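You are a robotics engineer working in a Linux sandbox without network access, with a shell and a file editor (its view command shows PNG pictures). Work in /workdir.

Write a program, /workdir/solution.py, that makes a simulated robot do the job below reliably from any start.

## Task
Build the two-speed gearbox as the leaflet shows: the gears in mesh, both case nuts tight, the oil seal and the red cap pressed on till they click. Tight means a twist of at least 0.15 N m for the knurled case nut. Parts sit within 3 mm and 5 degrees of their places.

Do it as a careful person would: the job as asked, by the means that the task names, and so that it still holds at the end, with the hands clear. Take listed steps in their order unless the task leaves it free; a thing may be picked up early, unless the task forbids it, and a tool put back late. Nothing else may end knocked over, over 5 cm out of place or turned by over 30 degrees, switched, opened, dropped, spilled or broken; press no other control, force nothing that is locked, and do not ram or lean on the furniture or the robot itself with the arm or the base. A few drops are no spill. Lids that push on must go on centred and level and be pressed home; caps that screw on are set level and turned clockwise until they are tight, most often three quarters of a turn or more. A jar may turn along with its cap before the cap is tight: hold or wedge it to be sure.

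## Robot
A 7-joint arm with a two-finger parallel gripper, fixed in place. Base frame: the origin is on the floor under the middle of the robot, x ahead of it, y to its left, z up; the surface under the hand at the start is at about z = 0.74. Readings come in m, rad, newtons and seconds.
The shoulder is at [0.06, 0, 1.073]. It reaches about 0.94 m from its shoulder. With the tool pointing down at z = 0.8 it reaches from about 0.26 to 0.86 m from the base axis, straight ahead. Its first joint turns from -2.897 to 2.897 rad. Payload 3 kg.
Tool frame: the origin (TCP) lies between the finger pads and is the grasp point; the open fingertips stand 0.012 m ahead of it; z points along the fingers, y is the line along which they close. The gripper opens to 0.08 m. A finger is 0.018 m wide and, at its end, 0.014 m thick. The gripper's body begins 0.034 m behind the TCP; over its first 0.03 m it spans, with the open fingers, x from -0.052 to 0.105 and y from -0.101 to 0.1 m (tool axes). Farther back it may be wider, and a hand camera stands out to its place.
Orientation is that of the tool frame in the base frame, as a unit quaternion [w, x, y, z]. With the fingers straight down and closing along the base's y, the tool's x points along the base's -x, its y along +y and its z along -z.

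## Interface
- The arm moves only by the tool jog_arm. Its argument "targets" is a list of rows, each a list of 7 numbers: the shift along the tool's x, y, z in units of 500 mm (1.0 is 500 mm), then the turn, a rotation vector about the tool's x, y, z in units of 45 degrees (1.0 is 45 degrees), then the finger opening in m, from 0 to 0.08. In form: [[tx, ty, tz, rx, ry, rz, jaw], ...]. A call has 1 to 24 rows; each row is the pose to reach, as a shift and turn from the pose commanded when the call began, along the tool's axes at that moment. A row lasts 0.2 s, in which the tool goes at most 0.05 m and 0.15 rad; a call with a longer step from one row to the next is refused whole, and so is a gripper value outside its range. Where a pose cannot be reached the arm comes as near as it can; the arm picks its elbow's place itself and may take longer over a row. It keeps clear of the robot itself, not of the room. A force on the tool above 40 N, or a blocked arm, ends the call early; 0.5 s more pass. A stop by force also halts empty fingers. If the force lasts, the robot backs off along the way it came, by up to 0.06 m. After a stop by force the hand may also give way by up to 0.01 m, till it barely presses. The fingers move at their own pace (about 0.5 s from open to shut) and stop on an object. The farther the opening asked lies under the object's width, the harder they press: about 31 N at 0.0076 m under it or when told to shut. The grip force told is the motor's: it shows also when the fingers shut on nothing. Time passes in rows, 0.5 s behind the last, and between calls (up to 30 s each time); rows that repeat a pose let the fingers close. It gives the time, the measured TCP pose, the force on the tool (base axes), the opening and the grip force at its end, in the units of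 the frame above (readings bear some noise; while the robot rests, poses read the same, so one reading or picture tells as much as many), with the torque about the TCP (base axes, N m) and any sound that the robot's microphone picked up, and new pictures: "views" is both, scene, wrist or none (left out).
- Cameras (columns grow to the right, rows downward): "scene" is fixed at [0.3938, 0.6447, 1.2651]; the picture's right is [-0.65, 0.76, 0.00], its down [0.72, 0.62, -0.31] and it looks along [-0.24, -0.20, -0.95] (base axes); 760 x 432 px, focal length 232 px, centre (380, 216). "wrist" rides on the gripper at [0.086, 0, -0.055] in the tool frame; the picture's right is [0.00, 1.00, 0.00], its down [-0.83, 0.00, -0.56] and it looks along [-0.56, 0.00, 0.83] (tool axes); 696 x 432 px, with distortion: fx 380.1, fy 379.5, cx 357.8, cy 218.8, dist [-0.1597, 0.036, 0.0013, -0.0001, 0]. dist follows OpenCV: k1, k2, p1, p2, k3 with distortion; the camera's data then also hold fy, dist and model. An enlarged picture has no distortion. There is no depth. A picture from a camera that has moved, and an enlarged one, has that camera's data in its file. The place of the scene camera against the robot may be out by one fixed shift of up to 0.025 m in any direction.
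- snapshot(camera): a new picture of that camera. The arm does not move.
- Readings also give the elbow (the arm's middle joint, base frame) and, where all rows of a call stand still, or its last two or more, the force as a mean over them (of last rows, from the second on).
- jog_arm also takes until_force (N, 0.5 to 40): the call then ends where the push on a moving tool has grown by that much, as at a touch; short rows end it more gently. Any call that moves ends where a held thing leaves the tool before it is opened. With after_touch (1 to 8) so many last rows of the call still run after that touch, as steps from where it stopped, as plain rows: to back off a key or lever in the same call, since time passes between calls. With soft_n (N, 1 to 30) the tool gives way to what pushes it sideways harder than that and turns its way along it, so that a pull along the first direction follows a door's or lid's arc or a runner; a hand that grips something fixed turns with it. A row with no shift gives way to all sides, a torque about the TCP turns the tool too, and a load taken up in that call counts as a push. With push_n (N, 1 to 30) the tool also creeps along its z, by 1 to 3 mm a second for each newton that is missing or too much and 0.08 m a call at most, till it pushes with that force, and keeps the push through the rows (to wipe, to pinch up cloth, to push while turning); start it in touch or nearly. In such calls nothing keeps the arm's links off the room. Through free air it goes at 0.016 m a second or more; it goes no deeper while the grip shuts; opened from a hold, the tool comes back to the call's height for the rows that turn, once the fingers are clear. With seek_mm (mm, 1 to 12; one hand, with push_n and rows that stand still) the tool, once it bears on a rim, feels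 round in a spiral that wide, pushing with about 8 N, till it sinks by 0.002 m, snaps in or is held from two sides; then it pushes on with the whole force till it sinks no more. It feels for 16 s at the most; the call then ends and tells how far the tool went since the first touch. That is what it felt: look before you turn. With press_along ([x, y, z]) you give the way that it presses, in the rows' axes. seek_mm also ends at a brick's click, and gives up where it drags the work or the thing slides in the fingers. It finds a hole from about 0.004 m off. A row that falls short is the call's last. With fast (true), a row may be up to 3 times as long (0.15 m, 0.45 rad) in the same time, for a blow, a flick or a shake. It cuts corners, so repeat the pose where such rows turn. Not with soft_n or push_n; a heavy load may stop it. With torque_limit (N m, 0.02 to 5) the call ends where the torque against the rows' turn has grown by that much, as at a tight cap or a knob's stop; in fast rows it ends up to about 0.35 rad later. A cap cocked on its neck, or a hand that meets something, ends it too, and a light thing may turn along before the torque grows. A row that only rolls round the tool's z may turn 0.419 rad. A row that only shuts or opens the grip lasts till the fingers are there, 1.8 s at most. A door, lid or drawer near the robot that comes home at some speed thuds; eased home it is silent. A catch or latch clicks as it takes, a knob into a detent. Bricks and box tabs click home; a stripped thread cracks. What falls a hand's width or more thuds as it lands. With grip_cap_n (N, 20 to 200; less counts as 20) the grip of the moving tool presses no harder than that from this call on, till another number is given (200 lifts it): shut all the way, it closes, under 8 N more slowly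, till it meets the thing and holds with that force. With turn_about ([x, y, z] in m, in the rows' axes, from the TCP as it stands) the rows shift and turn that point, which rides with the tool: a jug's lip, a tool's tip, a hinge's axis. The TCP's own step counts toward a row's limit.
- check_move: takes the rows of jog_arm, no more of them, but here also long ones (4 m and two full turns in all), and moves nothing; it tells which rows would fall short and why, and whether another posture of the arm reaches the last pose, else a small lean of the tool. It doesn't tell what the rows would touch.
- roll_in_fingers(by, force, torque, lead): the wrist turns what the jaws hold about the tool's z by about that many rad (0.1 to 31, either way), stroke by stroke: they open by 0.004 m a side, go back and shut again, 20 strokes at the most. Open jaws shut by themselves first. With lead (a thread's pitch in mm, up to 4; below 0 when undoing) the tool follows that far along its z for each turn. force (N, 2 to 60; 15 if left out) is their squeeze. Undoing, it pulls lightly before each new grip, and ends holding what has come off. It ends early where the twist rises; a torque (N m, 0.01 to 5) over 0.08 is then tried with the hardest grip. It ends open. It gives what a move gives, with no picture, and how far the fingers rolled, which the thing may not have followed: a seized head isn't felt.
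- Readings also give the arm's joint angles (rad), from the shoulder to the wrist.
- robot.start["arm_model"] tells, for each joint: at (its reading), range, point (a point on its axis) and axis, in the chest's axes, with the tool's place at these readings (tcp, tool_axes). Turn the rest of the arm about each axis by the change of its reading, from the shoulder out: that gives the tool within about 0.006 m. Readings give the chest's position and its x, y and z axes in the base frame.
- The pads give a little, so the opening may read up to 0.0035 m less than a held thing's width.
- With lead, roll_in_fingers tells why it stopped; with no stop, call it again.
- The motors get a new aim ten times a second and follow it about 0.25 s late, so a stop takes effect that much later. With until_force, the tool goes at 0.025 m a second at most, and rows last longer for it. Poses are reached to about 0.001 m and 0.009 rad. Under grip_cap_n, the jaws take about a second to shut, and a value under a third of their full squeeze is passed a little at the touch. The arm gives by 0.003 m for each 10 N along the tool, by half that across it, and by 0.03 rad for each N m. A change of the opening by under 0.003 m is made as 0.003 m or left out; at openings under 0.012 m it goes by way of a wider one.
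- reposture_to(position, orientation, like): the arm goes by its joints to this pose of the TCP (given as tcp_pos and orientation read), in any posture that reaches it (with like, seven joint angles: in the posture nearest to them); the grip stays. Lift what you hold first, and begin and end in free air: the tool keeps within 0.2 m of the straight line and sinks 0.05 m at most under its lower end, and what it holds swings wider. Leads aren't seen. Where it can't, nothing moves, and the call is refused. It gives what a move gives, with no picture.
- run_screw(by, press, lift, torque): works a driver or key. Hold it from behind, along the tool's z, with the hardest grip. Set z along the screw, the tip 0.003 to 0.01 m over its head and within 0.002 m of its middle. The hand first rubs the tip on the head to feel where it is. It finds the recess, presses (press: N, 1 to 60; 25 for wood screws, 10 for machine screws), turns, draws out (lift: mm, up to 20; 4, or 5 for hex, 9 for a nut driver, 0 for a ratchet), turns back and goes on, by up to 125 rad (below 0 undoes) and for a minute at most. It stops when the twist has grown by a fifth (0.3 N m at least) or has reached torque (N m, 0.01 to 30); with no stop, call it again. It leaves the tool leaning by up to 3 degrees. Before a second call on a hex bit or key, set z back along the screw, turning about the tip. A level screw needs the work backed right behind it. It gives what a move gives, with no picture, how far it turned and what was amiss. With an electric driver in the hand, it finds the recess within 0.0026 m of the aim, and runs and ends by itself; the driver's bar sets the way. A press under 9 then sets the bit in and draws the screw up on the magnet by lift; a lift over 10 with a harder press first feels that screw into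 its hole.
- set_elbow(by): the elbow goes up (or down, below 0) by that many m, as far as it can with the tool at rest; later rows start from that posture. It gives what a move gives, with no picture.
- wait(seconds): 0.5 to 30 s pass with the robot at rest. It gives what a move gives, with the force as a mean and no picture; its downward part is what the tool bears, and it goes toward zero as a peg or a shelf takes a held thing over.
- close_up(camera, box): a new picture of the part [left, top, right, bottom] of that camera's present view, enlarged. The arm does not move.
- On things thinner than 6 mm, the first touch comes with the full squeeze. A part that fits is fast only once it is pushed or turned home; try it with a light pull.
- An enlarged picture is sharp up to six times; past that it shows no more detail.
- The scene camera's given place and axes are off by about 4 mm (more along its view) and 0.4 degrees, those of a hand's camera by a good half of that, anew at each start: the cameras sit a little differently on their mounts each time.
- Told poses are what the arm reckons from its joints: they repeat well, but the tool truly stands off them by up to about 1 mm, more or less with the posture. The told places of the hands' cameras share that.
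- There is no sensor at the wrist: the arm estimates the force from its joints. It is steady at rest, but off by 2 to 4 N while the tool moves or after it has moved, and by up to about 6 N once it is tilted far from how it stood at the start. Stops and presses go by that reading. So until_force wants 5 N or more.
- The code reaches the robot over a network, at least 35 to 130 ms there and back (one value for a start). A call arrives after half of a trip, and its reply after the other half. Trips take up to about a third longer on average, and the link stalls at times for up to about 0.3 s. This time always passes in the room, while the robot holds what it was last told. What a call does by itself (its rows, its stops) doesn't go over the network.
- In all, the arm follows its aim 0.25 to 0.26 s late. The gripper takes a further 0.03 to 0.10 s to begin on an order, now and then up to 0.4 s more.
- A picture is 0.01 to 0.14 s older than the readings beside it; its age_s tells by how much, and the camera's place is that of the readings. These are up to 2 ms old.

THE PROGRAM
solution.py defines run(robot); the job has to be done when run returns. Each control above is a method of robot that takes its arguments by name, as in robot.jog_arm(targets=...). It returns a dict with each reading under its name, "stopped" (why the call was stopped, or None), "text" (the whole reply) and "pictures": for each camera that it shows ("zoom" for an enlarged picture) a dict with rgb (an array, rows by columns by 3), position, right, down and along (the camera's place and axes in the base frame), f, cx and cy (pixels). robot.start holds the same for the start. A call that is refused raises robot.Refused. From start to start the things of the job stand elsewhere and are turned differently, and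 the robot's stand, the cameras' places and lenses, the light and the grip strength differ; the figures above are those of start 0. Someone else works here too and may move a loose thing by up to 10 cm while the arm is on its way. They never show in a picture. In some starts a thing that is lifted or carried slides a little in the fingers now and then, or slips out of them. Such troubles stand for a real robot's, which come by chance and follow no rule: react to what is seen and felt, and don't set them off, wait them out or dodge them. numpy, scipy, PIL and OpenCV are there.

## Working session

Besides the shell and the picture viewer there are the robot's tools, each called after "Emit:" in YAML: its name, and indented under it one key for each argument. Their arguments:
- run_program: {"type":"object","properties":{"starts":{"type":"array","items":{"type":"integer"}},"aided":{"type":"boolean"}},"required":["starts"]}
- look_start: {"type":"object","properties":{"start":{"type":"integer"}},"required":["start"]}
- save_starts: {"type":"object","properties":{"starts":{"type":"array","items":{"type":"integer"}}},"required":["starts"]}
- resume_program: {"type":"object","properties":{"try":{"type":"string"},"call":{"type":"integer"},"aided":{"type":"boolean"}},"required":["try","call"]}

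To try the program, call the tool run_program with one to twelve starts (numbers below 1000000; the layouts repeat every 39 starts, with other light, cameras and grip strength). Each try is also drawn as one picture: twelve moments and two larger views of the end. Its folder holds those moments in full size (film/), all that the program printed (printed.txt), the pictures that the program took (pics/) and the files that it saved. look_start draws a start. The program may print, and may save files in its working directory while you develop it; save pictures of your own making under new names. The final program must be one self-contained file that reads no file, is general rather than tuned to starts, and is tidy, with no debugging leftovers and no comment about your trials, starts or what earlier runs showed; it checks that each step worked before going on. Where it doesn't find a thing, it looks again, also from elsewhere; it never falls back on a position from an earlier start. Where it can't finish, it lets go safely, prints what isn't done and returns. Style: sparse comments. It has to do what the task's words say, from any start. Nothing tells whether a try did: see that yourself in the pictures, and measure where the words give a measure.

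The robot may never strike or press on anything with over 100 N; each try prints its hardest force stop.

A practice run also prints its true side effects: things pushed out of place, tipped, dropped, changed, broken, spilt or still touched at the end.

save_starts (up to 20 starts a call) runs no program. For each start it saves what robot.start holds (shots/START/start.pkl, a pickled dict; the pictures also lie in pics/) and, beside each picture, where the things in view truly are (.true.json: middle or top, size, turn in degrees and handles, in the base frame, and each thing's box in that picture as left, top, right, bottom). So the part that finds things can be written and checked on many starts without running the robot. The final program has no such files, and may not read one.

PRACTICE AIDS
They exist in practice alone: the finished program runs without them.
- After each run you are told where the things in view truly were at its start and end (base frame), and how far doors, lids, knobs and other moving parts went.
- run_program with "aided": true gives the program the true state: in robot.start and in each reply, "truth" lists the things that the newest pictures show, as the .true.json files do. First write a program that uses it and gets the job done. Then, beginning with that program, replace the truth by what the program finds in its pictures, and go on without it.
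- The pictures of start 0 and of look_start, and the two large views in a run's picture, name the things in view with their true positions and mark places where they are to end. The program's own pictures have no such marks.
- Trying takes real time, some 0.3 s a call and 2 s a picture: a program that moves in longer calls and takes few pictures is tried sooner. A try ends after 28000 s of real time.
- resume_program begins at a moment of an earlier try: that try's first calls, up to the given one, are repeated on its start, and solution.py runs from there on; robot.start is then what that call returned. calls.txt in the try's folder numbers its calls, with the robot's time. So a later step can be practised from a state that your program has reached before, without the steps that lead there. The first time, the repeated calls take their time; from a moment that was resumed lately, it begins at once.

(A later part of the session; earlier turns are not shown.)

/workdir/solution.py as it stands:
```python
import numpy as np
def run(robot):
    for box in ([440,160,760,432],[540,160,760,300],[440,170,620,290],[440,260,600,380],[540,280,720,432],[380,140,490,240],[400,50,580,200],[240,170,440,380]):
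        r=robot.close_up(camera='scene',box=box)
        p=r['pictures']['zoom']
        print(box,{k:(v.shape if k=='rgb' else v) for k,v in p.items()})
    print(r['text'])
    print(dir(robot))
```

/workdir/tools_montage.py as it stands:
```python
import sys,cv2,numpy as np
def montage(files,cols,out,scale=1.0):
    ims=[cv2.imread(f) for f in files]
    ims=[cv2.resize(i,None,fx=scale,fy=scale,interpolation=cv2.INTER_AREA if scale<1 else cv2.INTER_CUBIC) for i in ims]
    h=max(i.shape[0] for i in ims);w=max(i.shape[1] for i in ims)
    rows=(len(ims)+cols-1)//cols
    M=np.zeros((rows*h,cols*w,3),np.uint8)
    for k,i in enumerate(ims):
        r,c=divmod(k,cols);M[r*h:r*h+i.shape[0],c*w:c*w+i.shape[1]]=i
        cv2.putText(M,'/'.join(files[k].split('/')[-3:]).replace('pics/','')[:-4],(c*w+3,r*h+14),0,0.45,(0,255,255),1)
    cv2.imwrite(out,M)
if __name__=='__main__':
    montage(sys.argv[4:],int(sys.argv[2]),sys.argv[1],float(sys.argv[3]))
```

Emit:
run_program:
  starts: [0]

```text
start 0: the program ran to its end; ended at 1 s after 8 calls; force stops 0; side effects: none; picture: runs/004_start0/film.png
truly, at the start (base frame, m): gearbox case middle [0.149, 0.58, 0.787], turned -2.0 degrees; ball bearing middle [-0.022, 0.628, 0.754], turned 104.0 degrees; ball bearing middle [-0.124, 0.578, 0.754], turned -18.0 degrees; long main shaft middle [-0.067, 0.53, 0.791], turned 0.0 degrees; short lay shaft middle [0.029, 0.45, 0.777], turned -53.0 degrees; large gear middle [0.348, 0.425, 0.753], turned 56.0 degrees; small pinion middle [0.494, 0.41, 0.753], turned -97.0 degrees; black selector ring middle [0.559, 0.418, 0.755], turned 88.0 degrees; bronze spacer middle [0.559, 0.616, 0.755], turned -35.0 degrees; large brass gear middle [0.329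, 0.554, 0.753], turned -17.0 degrees; small brass gear middle [0.411, 0.688, 0.753], turned 107.0 degrees; thrust washer middle [0.492, 0.531, 0.758], turned -2.0 degrees; brass dowel middle [0.035, 0.699, 0.76], turned -111.0 degrees; green case gasket middle [-0.184, 0.493, 0.758], turned 0.0 degrees; gearbox cover middle [-0.238, 0.644, 0.773], turned -77.0 degrees; chain sprocket middle [0.327, 0.634, 0.753], turned -2.0 degrees
truly, at the end (base frame, m): gearbox case middle [0.149, 0.58, 0.787], turned -2.0 degrees; ball bearing middle [-0.022, 0.628, 0.754], turned 104.0 degrees; ball bearing middle [-0.124, 0.578, 0.754], turned -18.0 degrees; long main shaft middle [-0.067, 0.53, 0.791], turned 0.0 degrees; short lay shaft middle [0.029, 0.45, 0.777], turned -53.0 degrees; large gear middle [0.348, 0.425, 0.753], turned 56.0 degrees; small pinion middle [0.494, 0.41, 0.753], turned -97.0 degrees; black selector ring middle [0.559, 0.418, 0.755], turned 88.0 degrees; bronze spacer middle [0.559, 0.616, 0.755], turned -35.0 degrees; large brass gear middle [0.329, 0.554, 0.753], turned -17.0 degrees; small brass gear middle [0.411, 0.688, 0.753], turned 107.0 degrees; thrust washer middle [0.492, 0.531, 0.758], turned -2.0 degrees; brass dowel middle [0.035, 0.699, 0.76], turned -111.0 degrees; green case gasket middle [-0.184, 0.493, 0.758], turned 0.0 degrees; gearbox cover middle [-0.238, 0.644, 0.773], turned -77.0 degrees; chain sprocket middle [0.327, 0.634, 0.753], turned -2.0 degrees
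98, 'rgb': (432, 760, 3)}
[540, 160, 760, 300] {'position': array([0.3938, 0.6447, 1.2651]), 'right': array([-0.6507,  0.7593,  0.    ]), 'down': array([ 0.7216,  0.6184, -0.3113]), 'along': array([-0.2364, -0.2026, -0.9503]), 'f': 714.7, 'cx': -412.6, 'cy': 172.8, 'age_s': 0.111, 'rgb': (432, 760, 3)}
[440, 170, 620, 290] {'position': array([0.3938, 0.6447, 1.2651]), 'right': array([-0.6507,  0.7593,  0.    ]), 'down': array([ 0.7216,  0.6184, -0.3113]), 'along': array([-0.2364, -0.2026, -0.9503]), 'f': 833.9, 'cx': -160.0, 'cy': 165.6, 'age_s': 0.112, 'rgb': (432, 760, 3)}
[440, 260, 600, 380] {'position': array([0.3938, 0.6447, 1.2651]), 'right': array([-0.6507,  0.7593,  0.    ]), 'down': array([ 0.7216,  0.6184, -0.3113]), 'along': array([-0.2364, -0.2026, -0.9503]), 'f': 833.9, 'cx': -124.0, 'cy': -158.4, 'age_s': 0.102, 'rgb': (432, 760, 3)}
[540, 280, 720, 432] {'position': array([0.3938, 0.6447, 1.2651]), 'right': array([-0.6507,  0.7593,  0.    ]), 'down': array([ 0.7216,  0.6184, -0.3113]), 'along': array([-0.2364, -0.2026, -0.9503]), 'f': 658.3, 'cx': -320.0, 'cy': -181.9, 'age_s': 0.103, 'rgb': (432, 760, 3)}
[380, 140, 490, 240] {'position': array([0.3938, 0.6447, 1.2651]), 'right': array([-0.6507,  0.7593,  0.    ]), 'down': array([ 0.7216,  0.6184, -0.3113]), 'along': array([-0.2364, -0.2026, -0.9503]), 'f': 1000.6, 'cx': 142.4, 'cy': 328.3, 'age_s': 0.103, 'rgb': (432, 760, 3)}
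[400, 50, 580, 200] {'position': array([0.3938, 0.6447, 1.2651]), 'right': array([-0.6507,  0.7593,  0.    ]), 'down': array([ 0.7216,  0.6184, -0.3113]), 'along': array([-0.2364, -0.2026, -0.9503]), 'f': 667.1, 'cx': 63.2, 'cy': 478.1, 'age_s': 0.094, 'rgb': (432, 760, 3)}
[240, 170, 440, 380] {'position': array([0.3938, 0.6447, 1.2651]), 'right': array([-0.6507,  0.7593,  0.    ]), 'down': array([ 0.7216,  0.6184, -0.3113]), 'along': array([-0.2364, -0.2026, -0.9503]), 'f': 476.5, 'cx': 462.3, 'cy': 94.6, 'age_s': 0.084, 'rgb': (432, 760, 3)}
2.06 times; it has an f, cx and cy of its own
['Refused', '__class__', '__copy__', '__deepcopy__', '__delattr__', '__dict__', '__dir__', '__doc__', '__eq__', '__firstlineno__', '__format__', '__ge__', '__getattr__', '__getattribute__', '__getstate__', '__gt__', '__hash__', '__init__', '__init_subclass__', '__le__', '__lt__', '__module__', '__ne__', '__new__', '__reduce__', '__reduce_ex__', '__repr__', '__setattr__', '__sizeof__', '__static_attributes__', '__str__', '__subclasshook__', '__weakref__', '_answer', '_n', 'start']
```

```bash
cd /workdir; ls runs/004_start0 runs/004_start0/*/; cat runs/004_start0/calls.txt; python3 - <<'E'
import cv2,glob
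fs=sorted(glob.glob('runs/004_start0/pics/*zoom*.png'))
print(fs)
import tools_montage as m
m.montage(fs,2,'v/m1.png')
E
```

```text
runs/004_start0:
calls.txt
film
film.png
pics
printed.txt
solution.py

runs/004_start0/film/:
00_0s.png
01_0s.png
02_0s.png
03_0s.png
04_0s.png
05_0s.png
06_1s.png
07_1s.png
08_1s.png
09_1s.png
10_1s.png
11_1s.png

runs/004_start0/pics/:
000_scene.json
000_scene.png
000_wrist.json
000_wrist.png
001_zoom.json
001_zoom.png
002_zoom.json
002_zoom.png
003_zoom.json
003_zoom.png
004_zoom.json
004_zoom.png
005_zoom.json
005_zoom.png
006_zoom.json
006_zoom.png
007_zoom.json
007_zoom.png
008_zoom.json
008_zoom.png
1 0.1 s close_up
2 0.1 s close_up
3 0.2 s close_up
4 0.3 s close_up
5 0.4 s close_up
6 0.5 s close_up
7 0.6 s close_up
8 0.7 s close_up
['runs/004_start0/pics/001_zoom.png', 'runs/004_start0/pics/002_zoom.png', 'runs/004_start0/pics/003_zoom.png', 'runs/004_start0/pics/004_zoom.png', 'runs/004_start0/pics/005_zoom.png', 'runs/004_start0/pics/006_zoom.png', 'runs/004_start0/pics/007_zoom.png', 'runs/004_start0/pics/008_zoom.png']
```

View /workdir/v/m1.png

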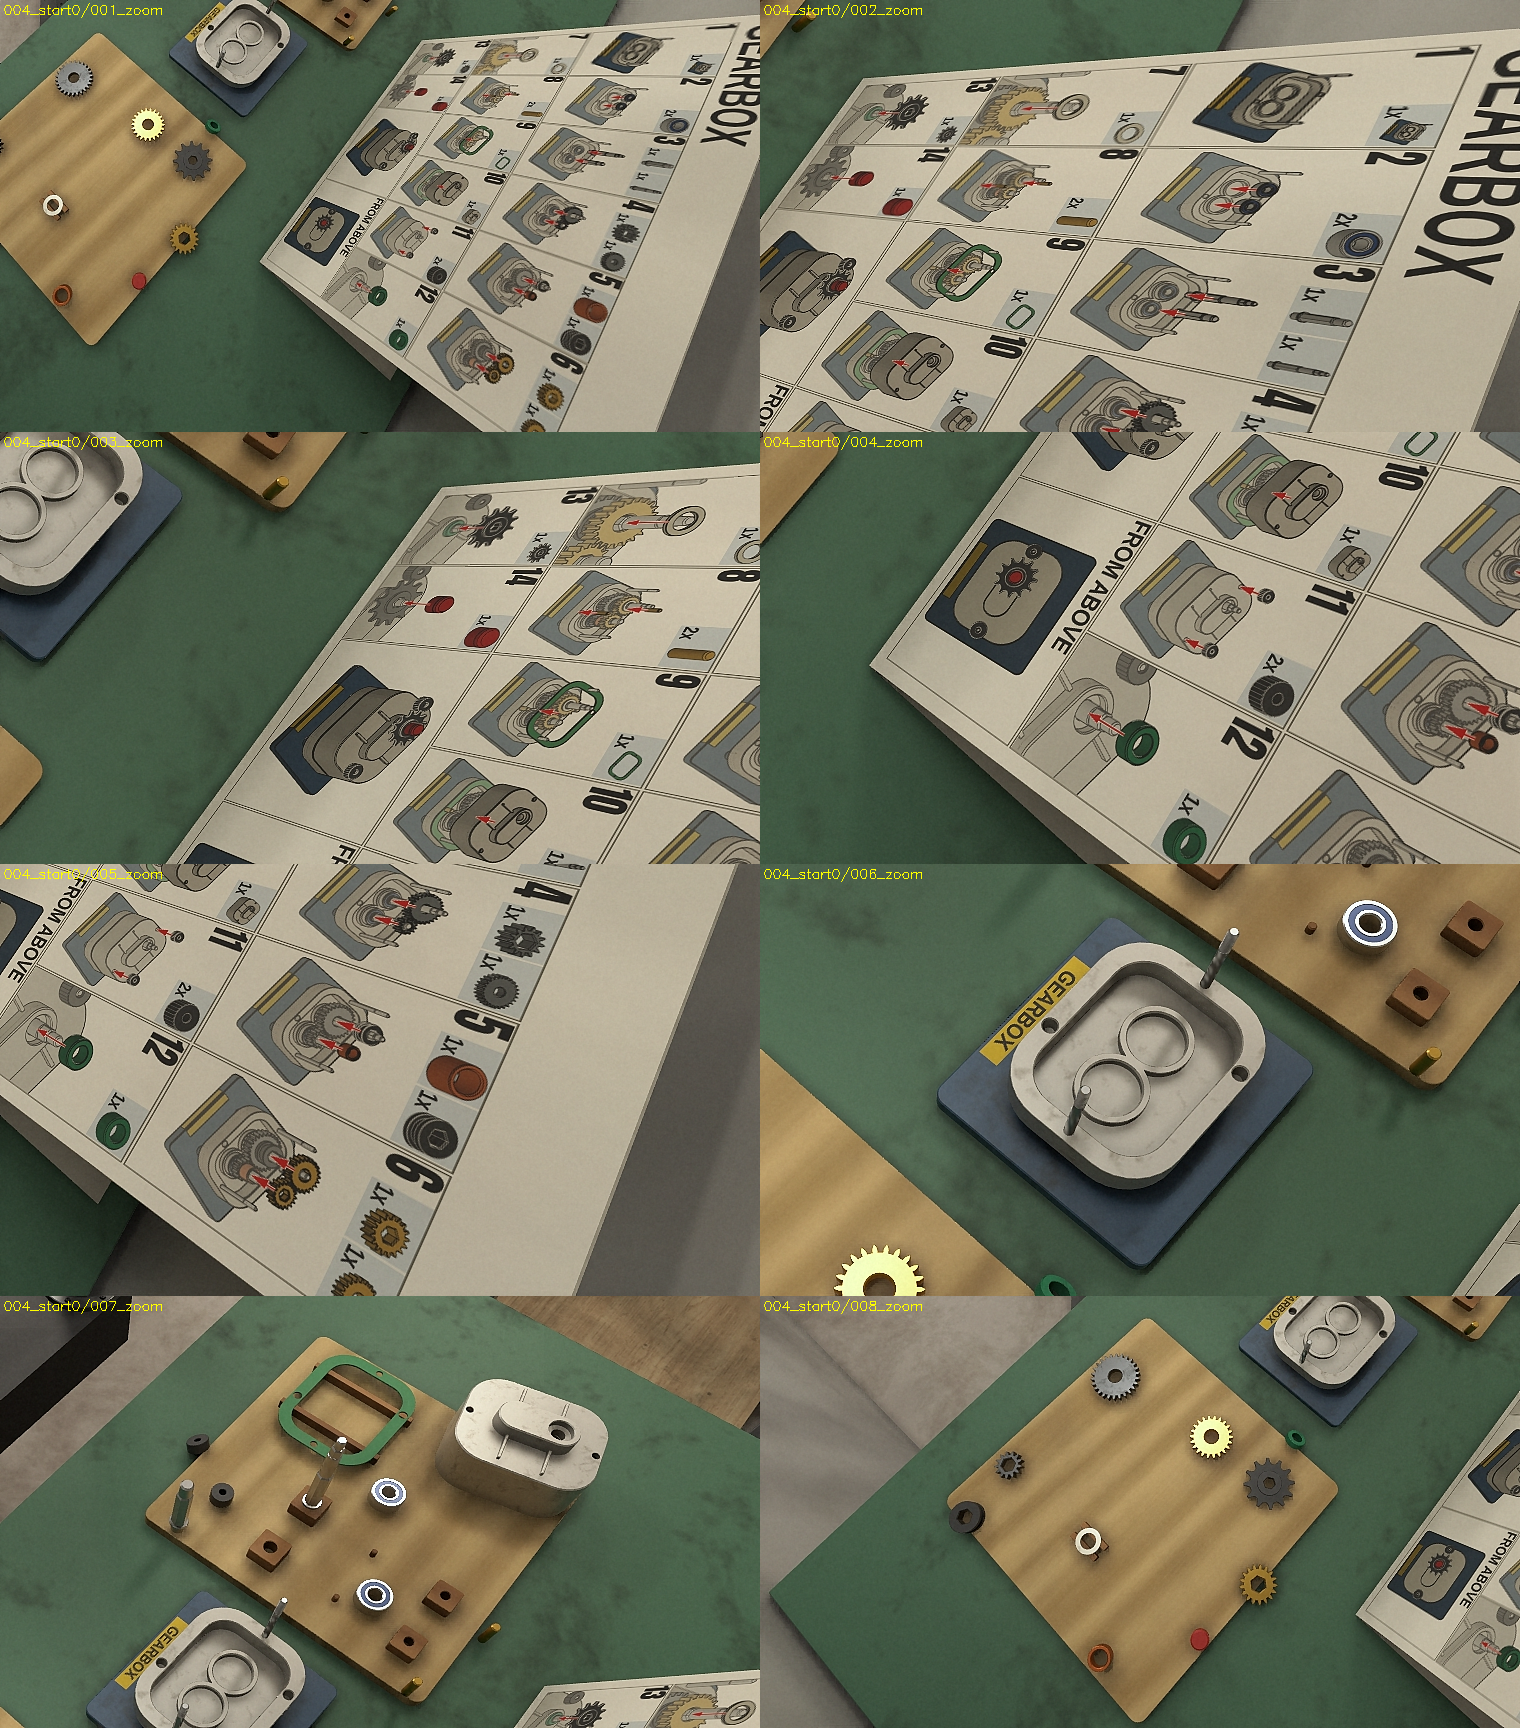

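View /workdir/runs/004_start0/film.png

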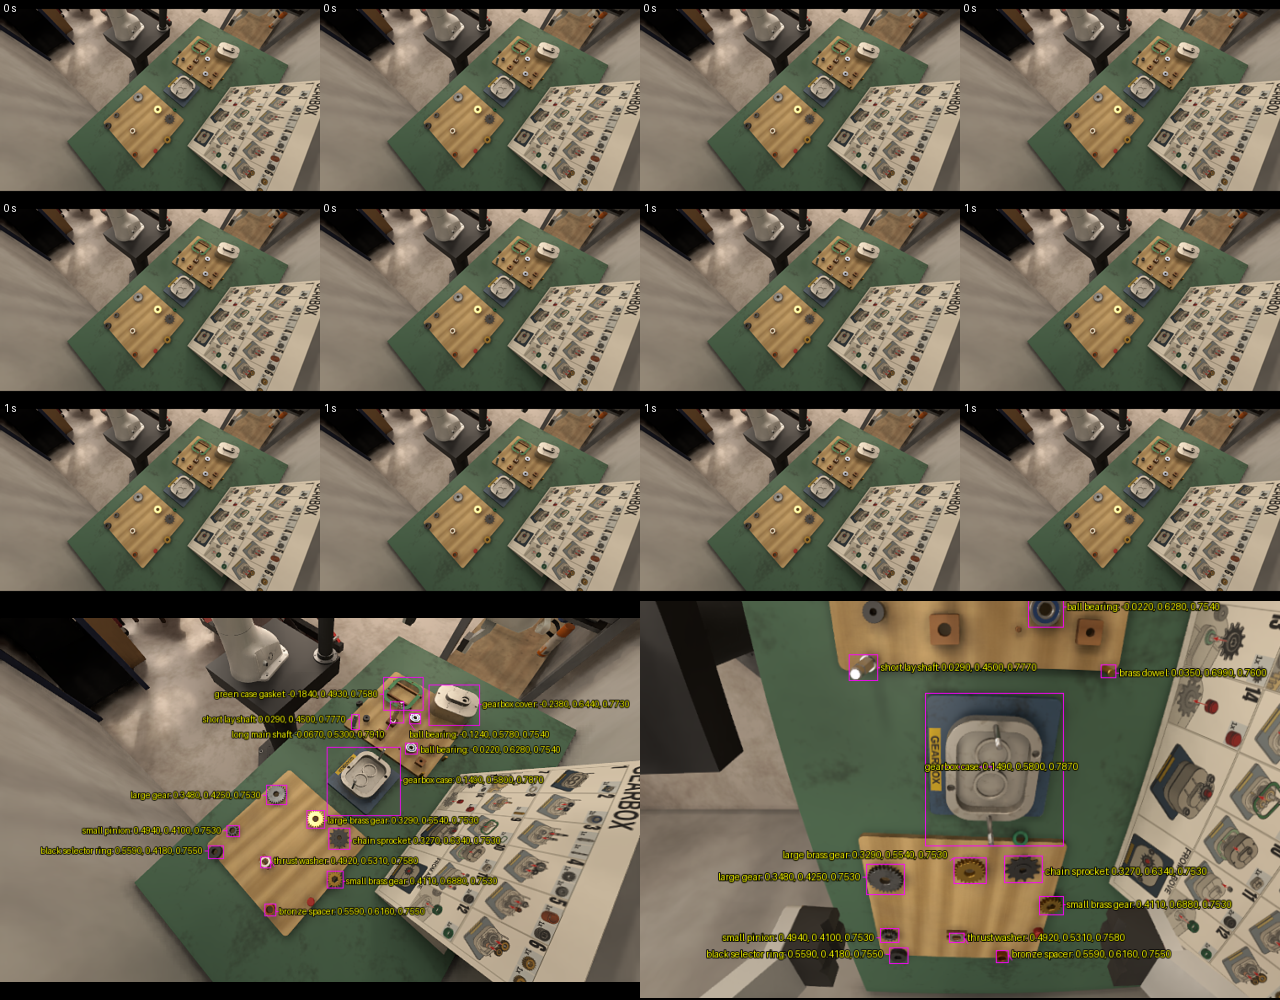

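```bash
mkdir -p /workdir/dev; cd /workdir; cat > dev/base0.py <<'E'
import numpy as np, cv2, pickle, time
from scipy.spatial.transform import Rotation as Rot
def q2R(q): return Rot.from_quat([q[1],q[2],q[3],q[0]]).as_matrix()
def R2q(R):
    x,y,z,w=Rot.from_matrix(R).as_quat(); return [w,x,y,z]
def down(yaw):
    c,s=np.cos(yaw),np.sin(yaw)
    return np.array([[c,s,0],[s,-c,0],[0,0,-1.]])
class Arm:
    def __init__(s,robot):
        s.r=robot; s.last=robot.start
        s.p=np.array(robot.start['tcp_pos']); s.R=q2R(robot.start['orientation']); s.jaw=0.08
    def go(s,p,R=None,jaw=None,step=0.045,rstep=0.14,hold=1,**kw):
        p=np.array(p,float); R=s.R if R is None else R
        if jaw is not None: s.jaw=jaw
        while True:
            d=s.R.T@(p-s.p); w=Rot.from_matrix(s.R.T@R).as_rotvec()
            n=max(1,int(np.ceil(max(np.linalg.norm(d)/step,np.linalg.norm(w)/rstep))))
            m=min(n,24-hold)
            rows=[[*(d*k/n/0.5),*(w*k/n/(np.pi/4)),s.jaw] for k in range(1,m+1)]
            if m==n: rows+=[rows[-1]]*hold
            r=s.r.jog_arm(targets=[[float(x) for x in w_] for w_ in rows],**kw); s.last=r
            s.p=s.p+s.R@d*m/n; s.R=s.R@Rot.from_rotvec(w*m/n).as_matrix()
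            if r['stopped']:
                s.p=np.array(r['tcp_pos']); s.R=q2R(r['orientation']); return r
            if m==n: return r
E
cat dev/base0.py > solution.py; cat >> solution.py <<'E'
def run(robot):
    a=Arm(robot)
    r=a.go([0.15,0.55,1.10],down(-np.pi/2+0.0) if False else down(np.pi*1.5-0.0))
    print(r['text'])
    z=np.array([0,np.sin(0.35),-np.cos(0.35)]);y=np.array([-1.,0,0]);x=np.cross(y,z)
    for px in (0.05,0.25):
        r=a.go([px,0.66,1.08],np.c_[x,y,z],views='both')
        print(r['text'])
        for j in range(3):
            for i in range(3):
                robot.close_up(camera='wrist',box=[i*220,j*136,i*220+256,j*136+160])
E
```

```text
(no output)
```

Emit:
run_program:
  starts: [0]

```text
start 0: the program ran to its end; ended at 9 s after 21 calls; force stops 0; side effects: none; picture: runs/005_start0/film.png
truly, at the start (base frame, m): gearbox case middle [0.149, 0.58, 0.787], turned -2.0 degrees; ball bearing middle [-0.022, 0.628, 0.754], turned 104.0 degrees; ball bearing middle [-0.124, 0.578, 0.754], turned -18.0 degrees; long main shaft middle [-0.067, 0.53, 0.791], turned 0.0 degrees; short lay shaft middle [0.029, 0.45, 0.777], turned -53.0 degrees; large gear middle [0.348, 0.425, 0.753], turned 56.0 degrees; small pinion middle [0.494, 0.41, 0.753], turned -97.0 degrees; black selector ring middle [0.559, 0.418, 0.755], turned 88.0 degrees; bronze spacer middle [0.559, 0.616, 0.755], turned -35.0 degrees; large brass gear middle [0.329, 0.554, 0.753], turned -17.0 degrees; small brass gear middle [0.411, 0.688, 0.753], turned 107.0 degrees; thrust washer middle [0.492, 0.531, 0.758], turned -2.0 degrees; brass dowel middle [0.035, 0.699, 0.76], turned -111.0 degrees; green case gasket middle [-0.184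, 0.493, 0.758], turned 0.0 degrees; gearbox cover middle [-0.238, 0.644, 0.773], turned -77.0 degrees; chain sprocket middle [0.327, 0.634, 0.753], turned -2.0 degrees
truly, at the end (base frame, m): gearbox case middle [0.149, 0.58, 0.787], turned -2.0 degrees; large gear middle [0.348, 0.425, 0.753], turned 56.0 degrees; small pinion middle [0.494, 0.41, 0.753], turned -97.0 degrees; black selector ring middle [0.559, 0.418, 0.755], turned 88.0 degrees; bronze spacer middle [0.559, 0.616, 0.755], turned -35.0 degrees; large brass gear middle [0.329, 0.554, 0.753], turned -17.0 degrees; small brass gear middle [0.411, 0.688, 0.753], turned 107.0 degrees; thrust washer middle [0.492, 0.531, 0.758], turned -2.0 degrees; brass dowel middle [0.035, 0.699, 0.76], turned -111.0 degrees; brass dowel middle [-0.06, 0.724, 0.751], turned -90.0 degrees; chain sprocket middle [0.327, 0.634, 0.753], turned -2.0 degrees; green oil seal middle [0.27, 0.625, 0.749], turned 147.0 degrees; red shaft cap middle [0.486, 0.677, 0.755], turned -51.0 degrees; gearbox leaflet middle [0.161, 0.879, 0.873], turned -1.0 degrees; gear board middle [0.423, 0.539, 0.748], turned -2.0 degrees
time_s: 3.2
tcp_pos: [0.1504, 0.5499, 1.0996]
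orientation: [0.0, 0.708, -0.706, 0.0]
ft_force: [-1.3, 2.0, 0.4]
wrist_torque: [-0.43, -0.15, -0.23]
grip_width: 0.08
gripper_force: 0.0
joint angles: [1.417, 0.009, -0.01, 1.983, 0.0, 1.15, -0.164]
elbow: [0.074, 0.084, 1.388]
joints allow a turn about the tool's z of: [2.094, -3.316]
chest position: [-0.0001, 0.0, 1.0731]
chest axes: [[1.0, 0.0, 0.0], [0.0, 1.0, 0.0], [0.0, 0.0, 1.0]]
time_s: 5.0
tcp_pos: [0.0494, 0.6596, 1.0797]
orientation: [0.122, -0.696, 0.697, 0.121]
ft_force: [-1.2, 1.7, 0.2]
wrist_torque: [-0.2, -0.29, -0.2]
grip_width: 0.08
gripper_force: 0.0
joint angles: [1.499, 0.171, 0.093, 1.939, -0.037, 0.689, 0.044]
elbow: [0.062, 0.1348, 1.3699]
joints allow a turn about the tool's z of: [2.094, -3.665]
chest position: [-0.0001, 0.0, 1.0731]
chest axes: [[1.0, 0.0001, 0.0], [-0.0001, 1.0, 0.0], [0.0, 0.0, 1.0]]
time_s: 7.6
tcp_pos: [0.2508, 0.66, 1.0795]
orientation: [-0.121, 0.697, -0.696, -0.122]
ft_force: [-0.2, 2.3, 1.1]
wrist_torque: [-0.44, -0.17, -0.11]
grip_width: 0.08
gripper_force: 0.0
joint angles: [1.297, 0.257, -0.026, 1.813, 0.159, 0.747, -0.396]
elbow: [0.105, 0.1541, 1.3578]
joints allow a turn about the tool's z of: [2.618, -3.316]
chest position: [0.0, 0.0, 1.0731]
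chest axes: [[1.0, -0.0001, 0.0], [0.0001, 1.0, 0.0], [0.0, 0.0, 1.0]]
```

```bash
cd /workdir; ls runs/005_start0/pics | head -40; python3 tools_montage.py v/m1.png 2 1 runs/005_start0/pics/*wrist.png runs/005_start0/pics/*scene.png
```

```text
000_scene.json
000_scene.png
000_wrist.json
000_wrist.png
002_scene.json
002_scene.png
002_wrist.json
002_wrist.png
003_zoom.json
003_zoom.png
004_zoom.json
004_zoom.png
005_zoom.json
005_zoom.png
006_zoom.json
006_zoom.png
007_zoom.json
007_zoom.png
008_zoom.json
008_zoom.png
009_zoom.json
009_zoom.png
010_zoom.json
010_zoom.png
011_zoom.json
011_zoom.png
012_scene.json
012_scene.png
012_wrist.json
012_wrist.png
013_zoom.json
013_zoom.png
014_zoom.json
014_zoom.png
015_zoom.json
015_zoom.png
016_zoom.json
016_zoom.png
017_zoom.json
017_zoom.png
```

View /workdir/v/m1.png

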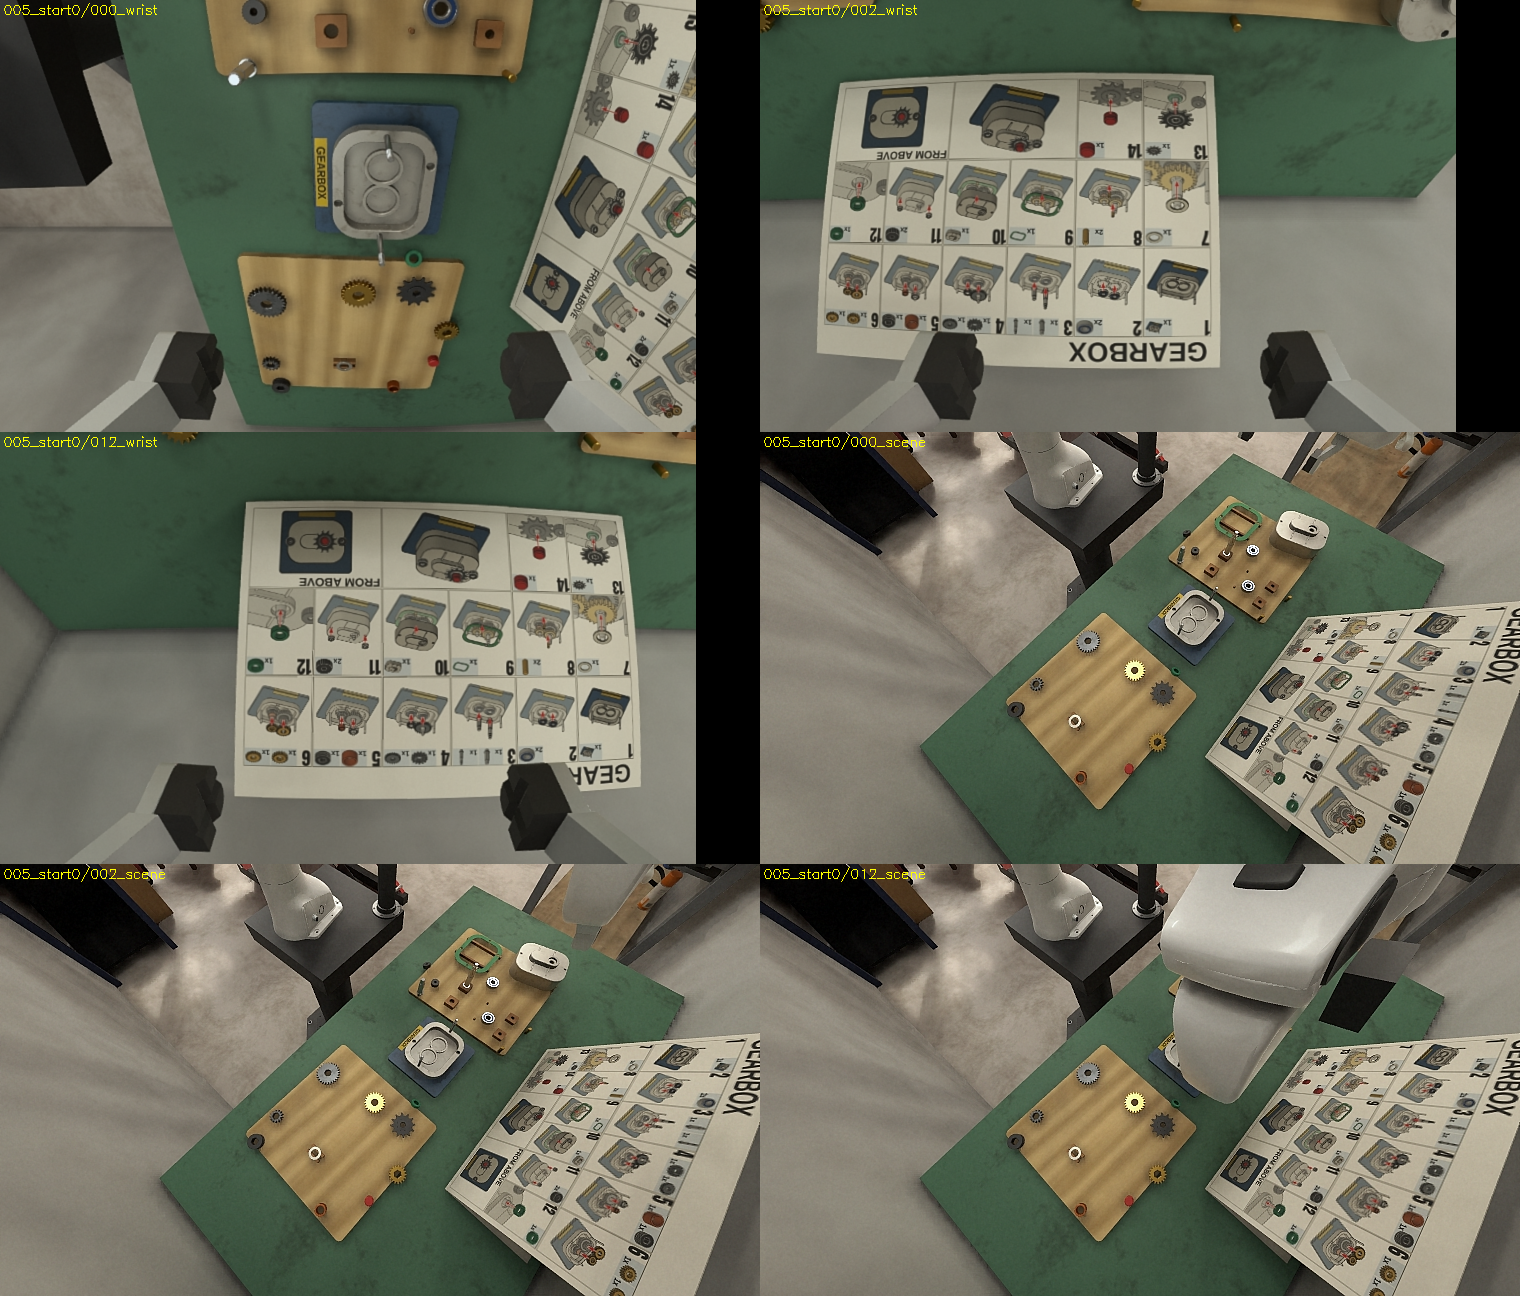

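```bash
cd /workdir; cat > dev/stitch.py <<'E'
import cv2,json,glob,numpy as np
fs=sorted(glob.glob('runs/005_start0/pics/01[3-9]_zoom.png')+glob.glob('runs/005_start0/pics/02*_zoom.png'))
F=1500;W,H=3000,2000
M=np.zeros((H,W,3),np.uint8)
for f in fs:
    j=json.load(open(f[:-4]+'.json'));im=cv2.imread(f);s=F/j['f']
    A=np.array([[s,0,W/2-s*j['cx']],[0,s,H/2-s*j['cy']]])
    w=cv2.warpAffine(im,A,(W,H),flags=cv2.INTER_CUBIC);m=cv2.warpAffine(np.ones(im.shape[:2],np.uint8),A,(W,H))
    m=cv2.erode(m,np.ones((5,5)))>0
    M[m]=w[m]
print(j)
M=M[::-1,::-1]
cv2.imwrite('v/leaf.png',M[330:1650,300:2050])
E
python3 dev/stitch.py
```

```text
{'position': [0.2494, 0.561, 1.1024], 'right': [-1.0, 0.0005, 0.0005], 'down': [0.0008, 0.5859, 0.8104], 'along': [0.0, 0.8104, -0.5859], 'f': 826.9, 'cx': -180.6, 'cy': -117.2, 'age_s': 0.089}
```

View /workdir/v/leaf.png

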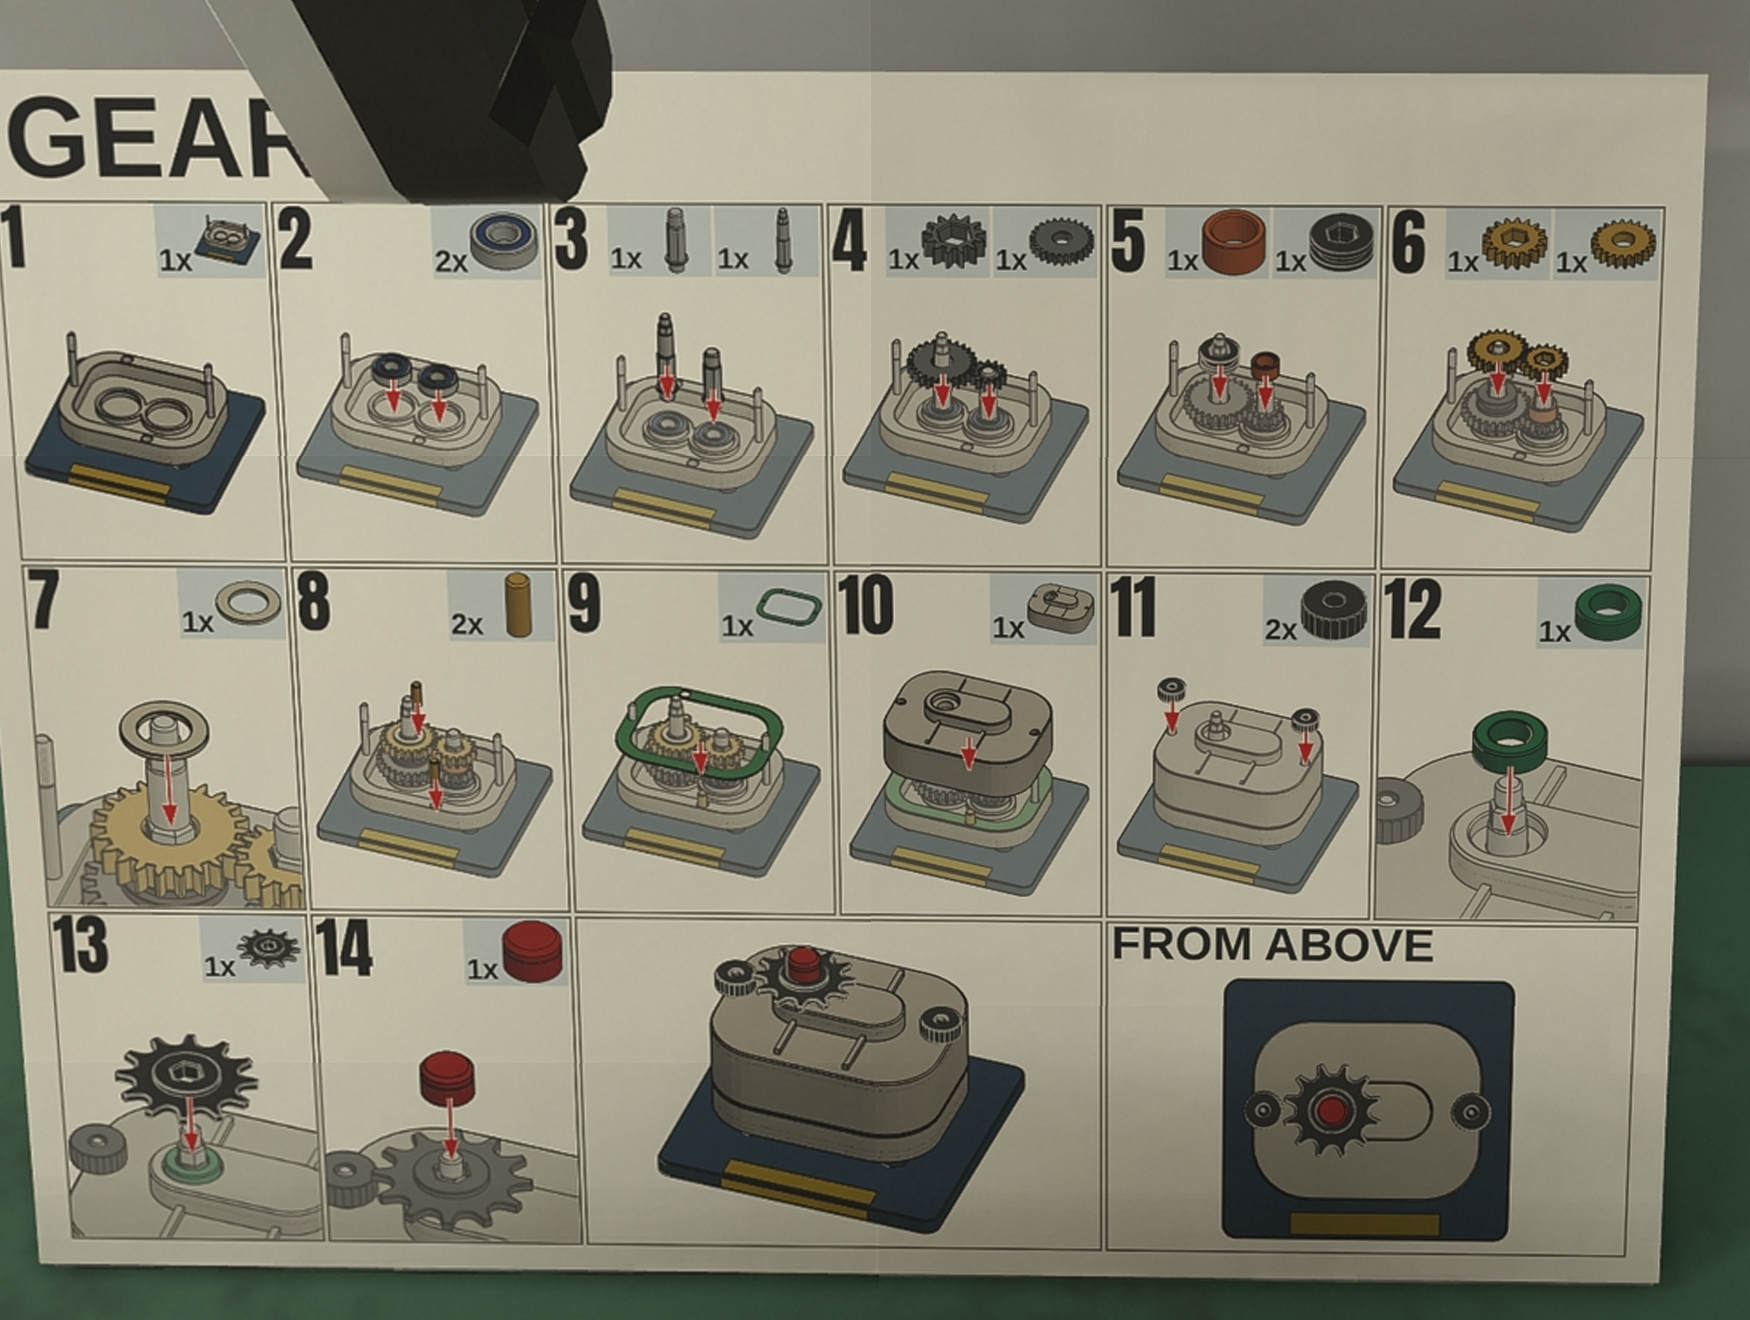

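```bash
cd /workdir; cat >> dev/base0.py <<'E'
CAM_P=np.array([0.086,0,-0.055]); _a=np.arctan2(0.5615,0.8275)
CAM_R=np.c_[[0,1,0],[-np.cos(_a),0,-np.sin(_a)],[-np.sin(_a),0,np.cos(_a)]]
def view_pose(pt,dist,yaw,off):
    # camera at 'off' rad from vertical, on the side 'yaw' of the point
    R=down(yaw)@Rot.from_rotvec([0,-(off-_a),0]).as_matrix()
    al=R@CAM_R[:,2]
    return np.array(pt)-al*dist-R@CAM_P,R
def zoom(a,pt,half):
    p=np.array(a.last['tcp_pos']);R=q2R(a.last['orientation'])
    c=(R@CAM_R).T@(np.array(pt)-p-R@CAM_P)
    x,y=c[:2]/c[2];r2=x*x+y*y;k=1-0.1597*r2+0.036*r2*r2
    u,v=357.8+380*x*k,218.8+380*y*k;h=380*half/c[2];w=h*696/432
    return a.r.close_up(camera='wrist',box=[int(max(0,u-w)),int(max(0,v-h)),int(min(696,u+w)),int(min(432,v+h))])
E
cat dev/base0.py > solution.py; cat >> solution.py <<'E'
def run(robot):
    a=Arm(robot)
    log=[]
    def shot(name,pt,half,dist,yaw,off):
        p,R=view_pose(pt,dist,yaw,off)
        r=a.go(p,R,hold=2)
        z=zoom(a,pt,half)
        log.append(dict(name=name,pic=z['pictures']['zoom'],cmd=(p,R),r={k:v for k,v in r.items() if k!='pictures'}))
        print(name,np.round((np.array(r['tcp_pos'])-p)*1000,2),np.round(Rot.from_matrix(q2R(r['orientation'])@R.T).as_rotvec()*1000,1),r['stopped'],r['ft_force'])
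    c=[0.149,0.58,0.775]
    for yaw,off in ((0,0.0),(0,0.6),(-1.57,0.6),(-1.57,0.0),(-1.57,0.9),(-2.3,0.6),(-3.14,0.6),(-3.14,0.0),(-3.14,0.9),(-4.0,0.6),(-4.6,0.6)):
        if yaw==0 and off==0:
            a.go([0.149,0.55,1.0],down(-1.57))
        shot('case',c,0.085,0.26,yaw,off)
    a.go([0.149,0.55,1.0],down(-3.14))
    P=dict(bear=([-0.022,0.628,0.754],.022),main=([-0.067,0.53,0.791],.045),lay=([0.029,0.45,0.777],.033),lg=([0.348,0.425,0.753],.033),pin=([0.494,0.41,0.753],.02),sel=([0.559,0.418,0.755],.022),spc=([0.559,0.616,0.755],.018),lb=([0.329,0.554,0.753],.03),sb=([0.411,0.688,0.753],.024),wash=([0.492,0.531,0.758],.022),dow=([0.035,0.699,0.76],.018),gas=([-0.184,0.493,0.758],.072),cov=([-0.238,0.644,0.78],.075),spr=([0.327,0.634,0.753],.031),seal=([0.27,0.625,0.749],.018),cap=([0.486,0.677,0.755],.018))
    for k in ('gas','cov','main','bear','dow','lay','seal','spr','lb','lg','pin','sel','wash','spc','cap','sb'):
        pt,h=P[k]
        yaw=np.arctan2(pt[1],pt[0])-np.pi
        for off in (0,0.85):
            shot(k,pt,h,0.25 if k in('gas','cov','main','lay') else 0.21,yaw,off)
    robot.close_up(camera='wrist',box=[100,310,300,432])
    robot.close_up(camera='wrist',box=[450,310,650,432])
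    pickle.dump(log,open('survey.pkl','wb'))
E
```

```text
(no output)
```

Emit:
run_program:
  starts: [0]

```text
start 0: the program crashed; ended at 47 s after 34 calls; force stops 0; side effects: none; picture: runs/006_start0/film.png
truly, at the start (base frame, m): gearbox case middle [0.149, 0.58, 0.787], turned -2.0 degrees; ball bearing middle [-0.022, 0.628, 0.754], turned 104.0 degrees; ball bearing middle [-0.124, 0.578, 0.754], turned -18.0 degrees; long main shaft middle [-0.067, 0.53, 0.791], turned 0.0 degrees; short lay shaft middle [0.029, 0.45, 0.777], turned -53.0 degrees; large gear middle [0.348, 0.425, 0.753], turned 56.0 degrees; small pinion middle [0.494, 0.41, 0.753], turned -97.0 degrees; black selector ring middle [0.559, 0.418, 0.755], turned 88.0 degrees; bronze spacer middle [0.559, 0.616, 0.755], turned -35.0 degrees; large brass gear middle [0.329, 0.554, 0.753], turned -17.0 degrees; small brass gear middle [0.411, 0.688, 0.753], turned 107.0 degrees; thrust washer middle [0.492, 0.531, 0.758], turned -2.0 degrees; brass dowel middle [0.035, 0.699, 0.76], turned -111.0 degrees; green case gasket middle [-0.184, 0.493, 0.758], turned 0.0 degrees; gearbox cover middle [-0.238, 0.644, 0.773], turned -77.0 degrees; chain sprocket middle [0.327, 0.634, 0.753], turned -2.0 degrees
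truly, at the end (base frame, m): gearbox case middle [0.149, 0.58, 0.787], turned -2.0 degrees; ball bearing middle [-0.022, 0.628, 0.754], turned 104.0 degrees; ball bearing middle [-0.124, 0.578, 0.754], turned -18.0 degrees; long main shaft middle [-0.067, 0.53, 0.791], turned 0.0 degrees; short lay shaft middle [0.029, 0.45, 0.777], turned -53.0 degrees; large gear middle [0.348, 0.425, 0.753], turned 56.0 degrees; small pinion middle [0.494, 0.41, 0.753], turned -97.0 degrees; black selector ring middle [0.559, 0.418, 0.755], turned 88.0 degrees; bronze spacer middle [0.559, 0.616, 0.755], turned -35.0 degrees; large brass gear middle [0.329, 0.554, 0.753], turned -17.0 degrees; small brass gear middle [0.411, 0.688, 0.753], turned 107.0 degrees; thrust washer middle [0.492, 0.531, 0.758], turned -2.0 degrees; green case gasket middle [-0.184, 0.493, 0.758], turned 0.0 degrees; gearbox cover middle [-0.238, 0.644, 0.773], turned -77.0 degrees; chain sprocket middle [0.327, 0.634, 0.753], turned -2.0 degrees; knurled case nut middle [-0.061, 0.407, 0.748], turned 9.0 degrees
case [-0.12  0.2  -0.  ] [-1.9  3.3 -0.6] None [-1.2, 0.5, 1.4]
case [-0.8   0.3  -0.12] [4.  6.2 6. ] None [-0.5, -0.5, 1.2]
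case [-0.35 -0.1  -0.02] [ 0.4 -1.4  2. ] None [-2.1, 1.7, -0.2]
case [-0.37 -0.18 -0.4 ] [ 3.2 -0.5  2.3] None [-3.2, -0.7, 0.1]
case [-0.58 -0.35 -0.37] [-4.4  3.5  4. ] None [-1.6, 1.6, 1.7]
case [-0.33  0.09 -0.22] [-5.7 -0.9 -1.1] None [-2.0, -0.3, 0.1]
case [ 0.1  -0.4  -0.42] [-2.   1.8  4.4] None [-0.8, 1.5, 1.2]
case [ 0.12 -0.16  0.2 ] [0.6 4.9 0.3] None [-1.4, -0.3, 1.0]
case [-0.55 -0.53 -0.07] [-0.6 -1.5  2.4] None [-0.2, 2.9, 2.6]
case [ 0.21 -0.56 -0.32] [ 0.2  1.5 -1.8] None [-1.7, 1.5, 0.0]
case [-28.1  -12.42  -0.12] [  0.7   1.2 523.1] None [-3.8, 1.4, 0.9]
gas [ 7.0090e+01 -1.6734e+02  1.0000e-01] [-5.000e-01  3.200e+00  5.189e+02] None [-2.2, 1.5, 0.2]
gas [ 112.96 -117.46    3.75] [-86.3 -64.  521.1] None [-2.0, 1.2, 1.2]
cov [ 122.16 -314.88  -36.2 ] [330.9 237.4 509.1] None [-3.2, 1.1, 0.3]
cov [ 127.84 -235.56  -56.45] [ 47.7  36.4 522.8] None [-1.2, 0.5, 0.0]
Traceback (most recent call last):
  File "solution.py", line 60, in run
    shot(k,pt,h,0.25 if k in('gas','cov','main','lay') else 0.21,yaw,off)
    ~~~~^^^^^^^^^^^^^^^^^^^^^^^^^^^^^^^^^^^^^^^^^^^^^^^^^^^^^^^^^^^^^^^^^
  File "solution.py", line 46, in shot
    z=zoom(a,pt,half)
  File "solution.py", line 39, in zoom
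    return a.r.close_up(camera='wrist',box=[int(max(0,u-w)),int(max(0,v-h)),int(min(696,u+w)),int(min(432,v+h))])
           ~~~~~~~~~~~~^^^^^^^^^^^^^^^^^^^^^^^^^^^^^^^^^^^^^^^^^^^^^^^^^^^^^^^^^^^^^^^^^^^^^^^^^^^^^^^^^^^^^^^^^^
Refused: 465 is not a number from 0 to 432
```

```bash
cd /workdir; ls runs; ls runs/006*; cat runs/006*/printed.txt
```

```text
003_start1
004_start0
005_start0
006_start0
calls.txt
film
film.png
pics
printed.txt
solution.py
case [-0.12  0.2  -0.  ] [-1.9  3.3 -0.6] None [-1.2, 0.5, 1.4]
case [-0.8   0.3  -0.12] [4.  6.2 6. ] None [-0.5, -0.5, 1.2]
case [-0.35 -0.1  -0.02] [ 0.4 -1.4  2. ] None [-2.1, 1.7, -0.2]
case [-0.37 -0.18 -0.4 ] [ 3.2 -0.5  2.3] None [-3.2, -0.7, 0.1]
case [-0.58 -0.35 -0.37] [-4.4  3.5  4. ] None [-1.6, 1.6, 1.7]
case [-0.33  0.09 -0.22] [-5.7 -0.9 -1.1] None [-2.0, -0.3, 0.1]
case [ 0.1  -0.4  -0.42] [-2.   1.8  4.4] None [-0.8, 1.5, 1.2]
case [ 0.12 -0.16  0.2 ] [0.6 4.9 0.3] None [-1.4, -0.3, 1.0]
case [-0.55 -0.53 -0.07] [-0.6 -1.5  2.4] None [-0.2, 2.9, 2.6]
case [ 0.21 -0.56 -0.32] [ 0.2  1.5 -1.8] None [-1.7, 1.5, 0.0]
case [-28.1  -12.42  -0.12] [  0.7   1.2 523.1] None [-3.8, 1.4, 0.9]
gas [ 7.0090e+01 -1.6734e+02  1.0000e-01] [-5.000e-01  3.200e+00  5.189e+02] None [-2.2, 1.5, 0.2]
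gas [ 112.96 -117.46    3.75] [-86.3 -64.  521.1] None [-2.0, 1.2, 1.2]
cov [ 122.16 -314.88  -36.2 ] [330.9 237.4 509.1] None [-3.2, 1.1, 0.3]
cov [ 127.84 -235.56  -56.45] [ 47.7  36.4 522.8] None [-1.2, 0.5, 0.0]
Traceback (most recent call last):
  File "solution.py", line 60, in run
    shot(k,pt,h,0.25 if k in('gas','cov','main','lay') else 0.21,yaw,off)
    ~~~~^^^^^^^^^^^^^^^^^^^^^^^^^^^^^^^^^^^^^^^^^^^^^^^^^^^^^^^^^^^^^^^^^
  File "solution.py", line 46, in shot
    z=zoom(a,pt,half)
  File "solution.py", line 39, in zoom
    return a.r.close_up(camera='wrist',box=[int(max(0,u-w)),int(max(0,v-h)),int(min(696,u+w)),int(min(432,v+h))])
           ~~~~~~~~~~~~^^^^^^^^^^^^^^^^^^^^^^^^^^^^^^^^^^^^^^^^^^^^^^^^^^^^^^^^^^^^^^^^^^^^^^^^^^^^^^^^^^^^^^^^^^
Refused: 465 is not a number from 0 to 432
```

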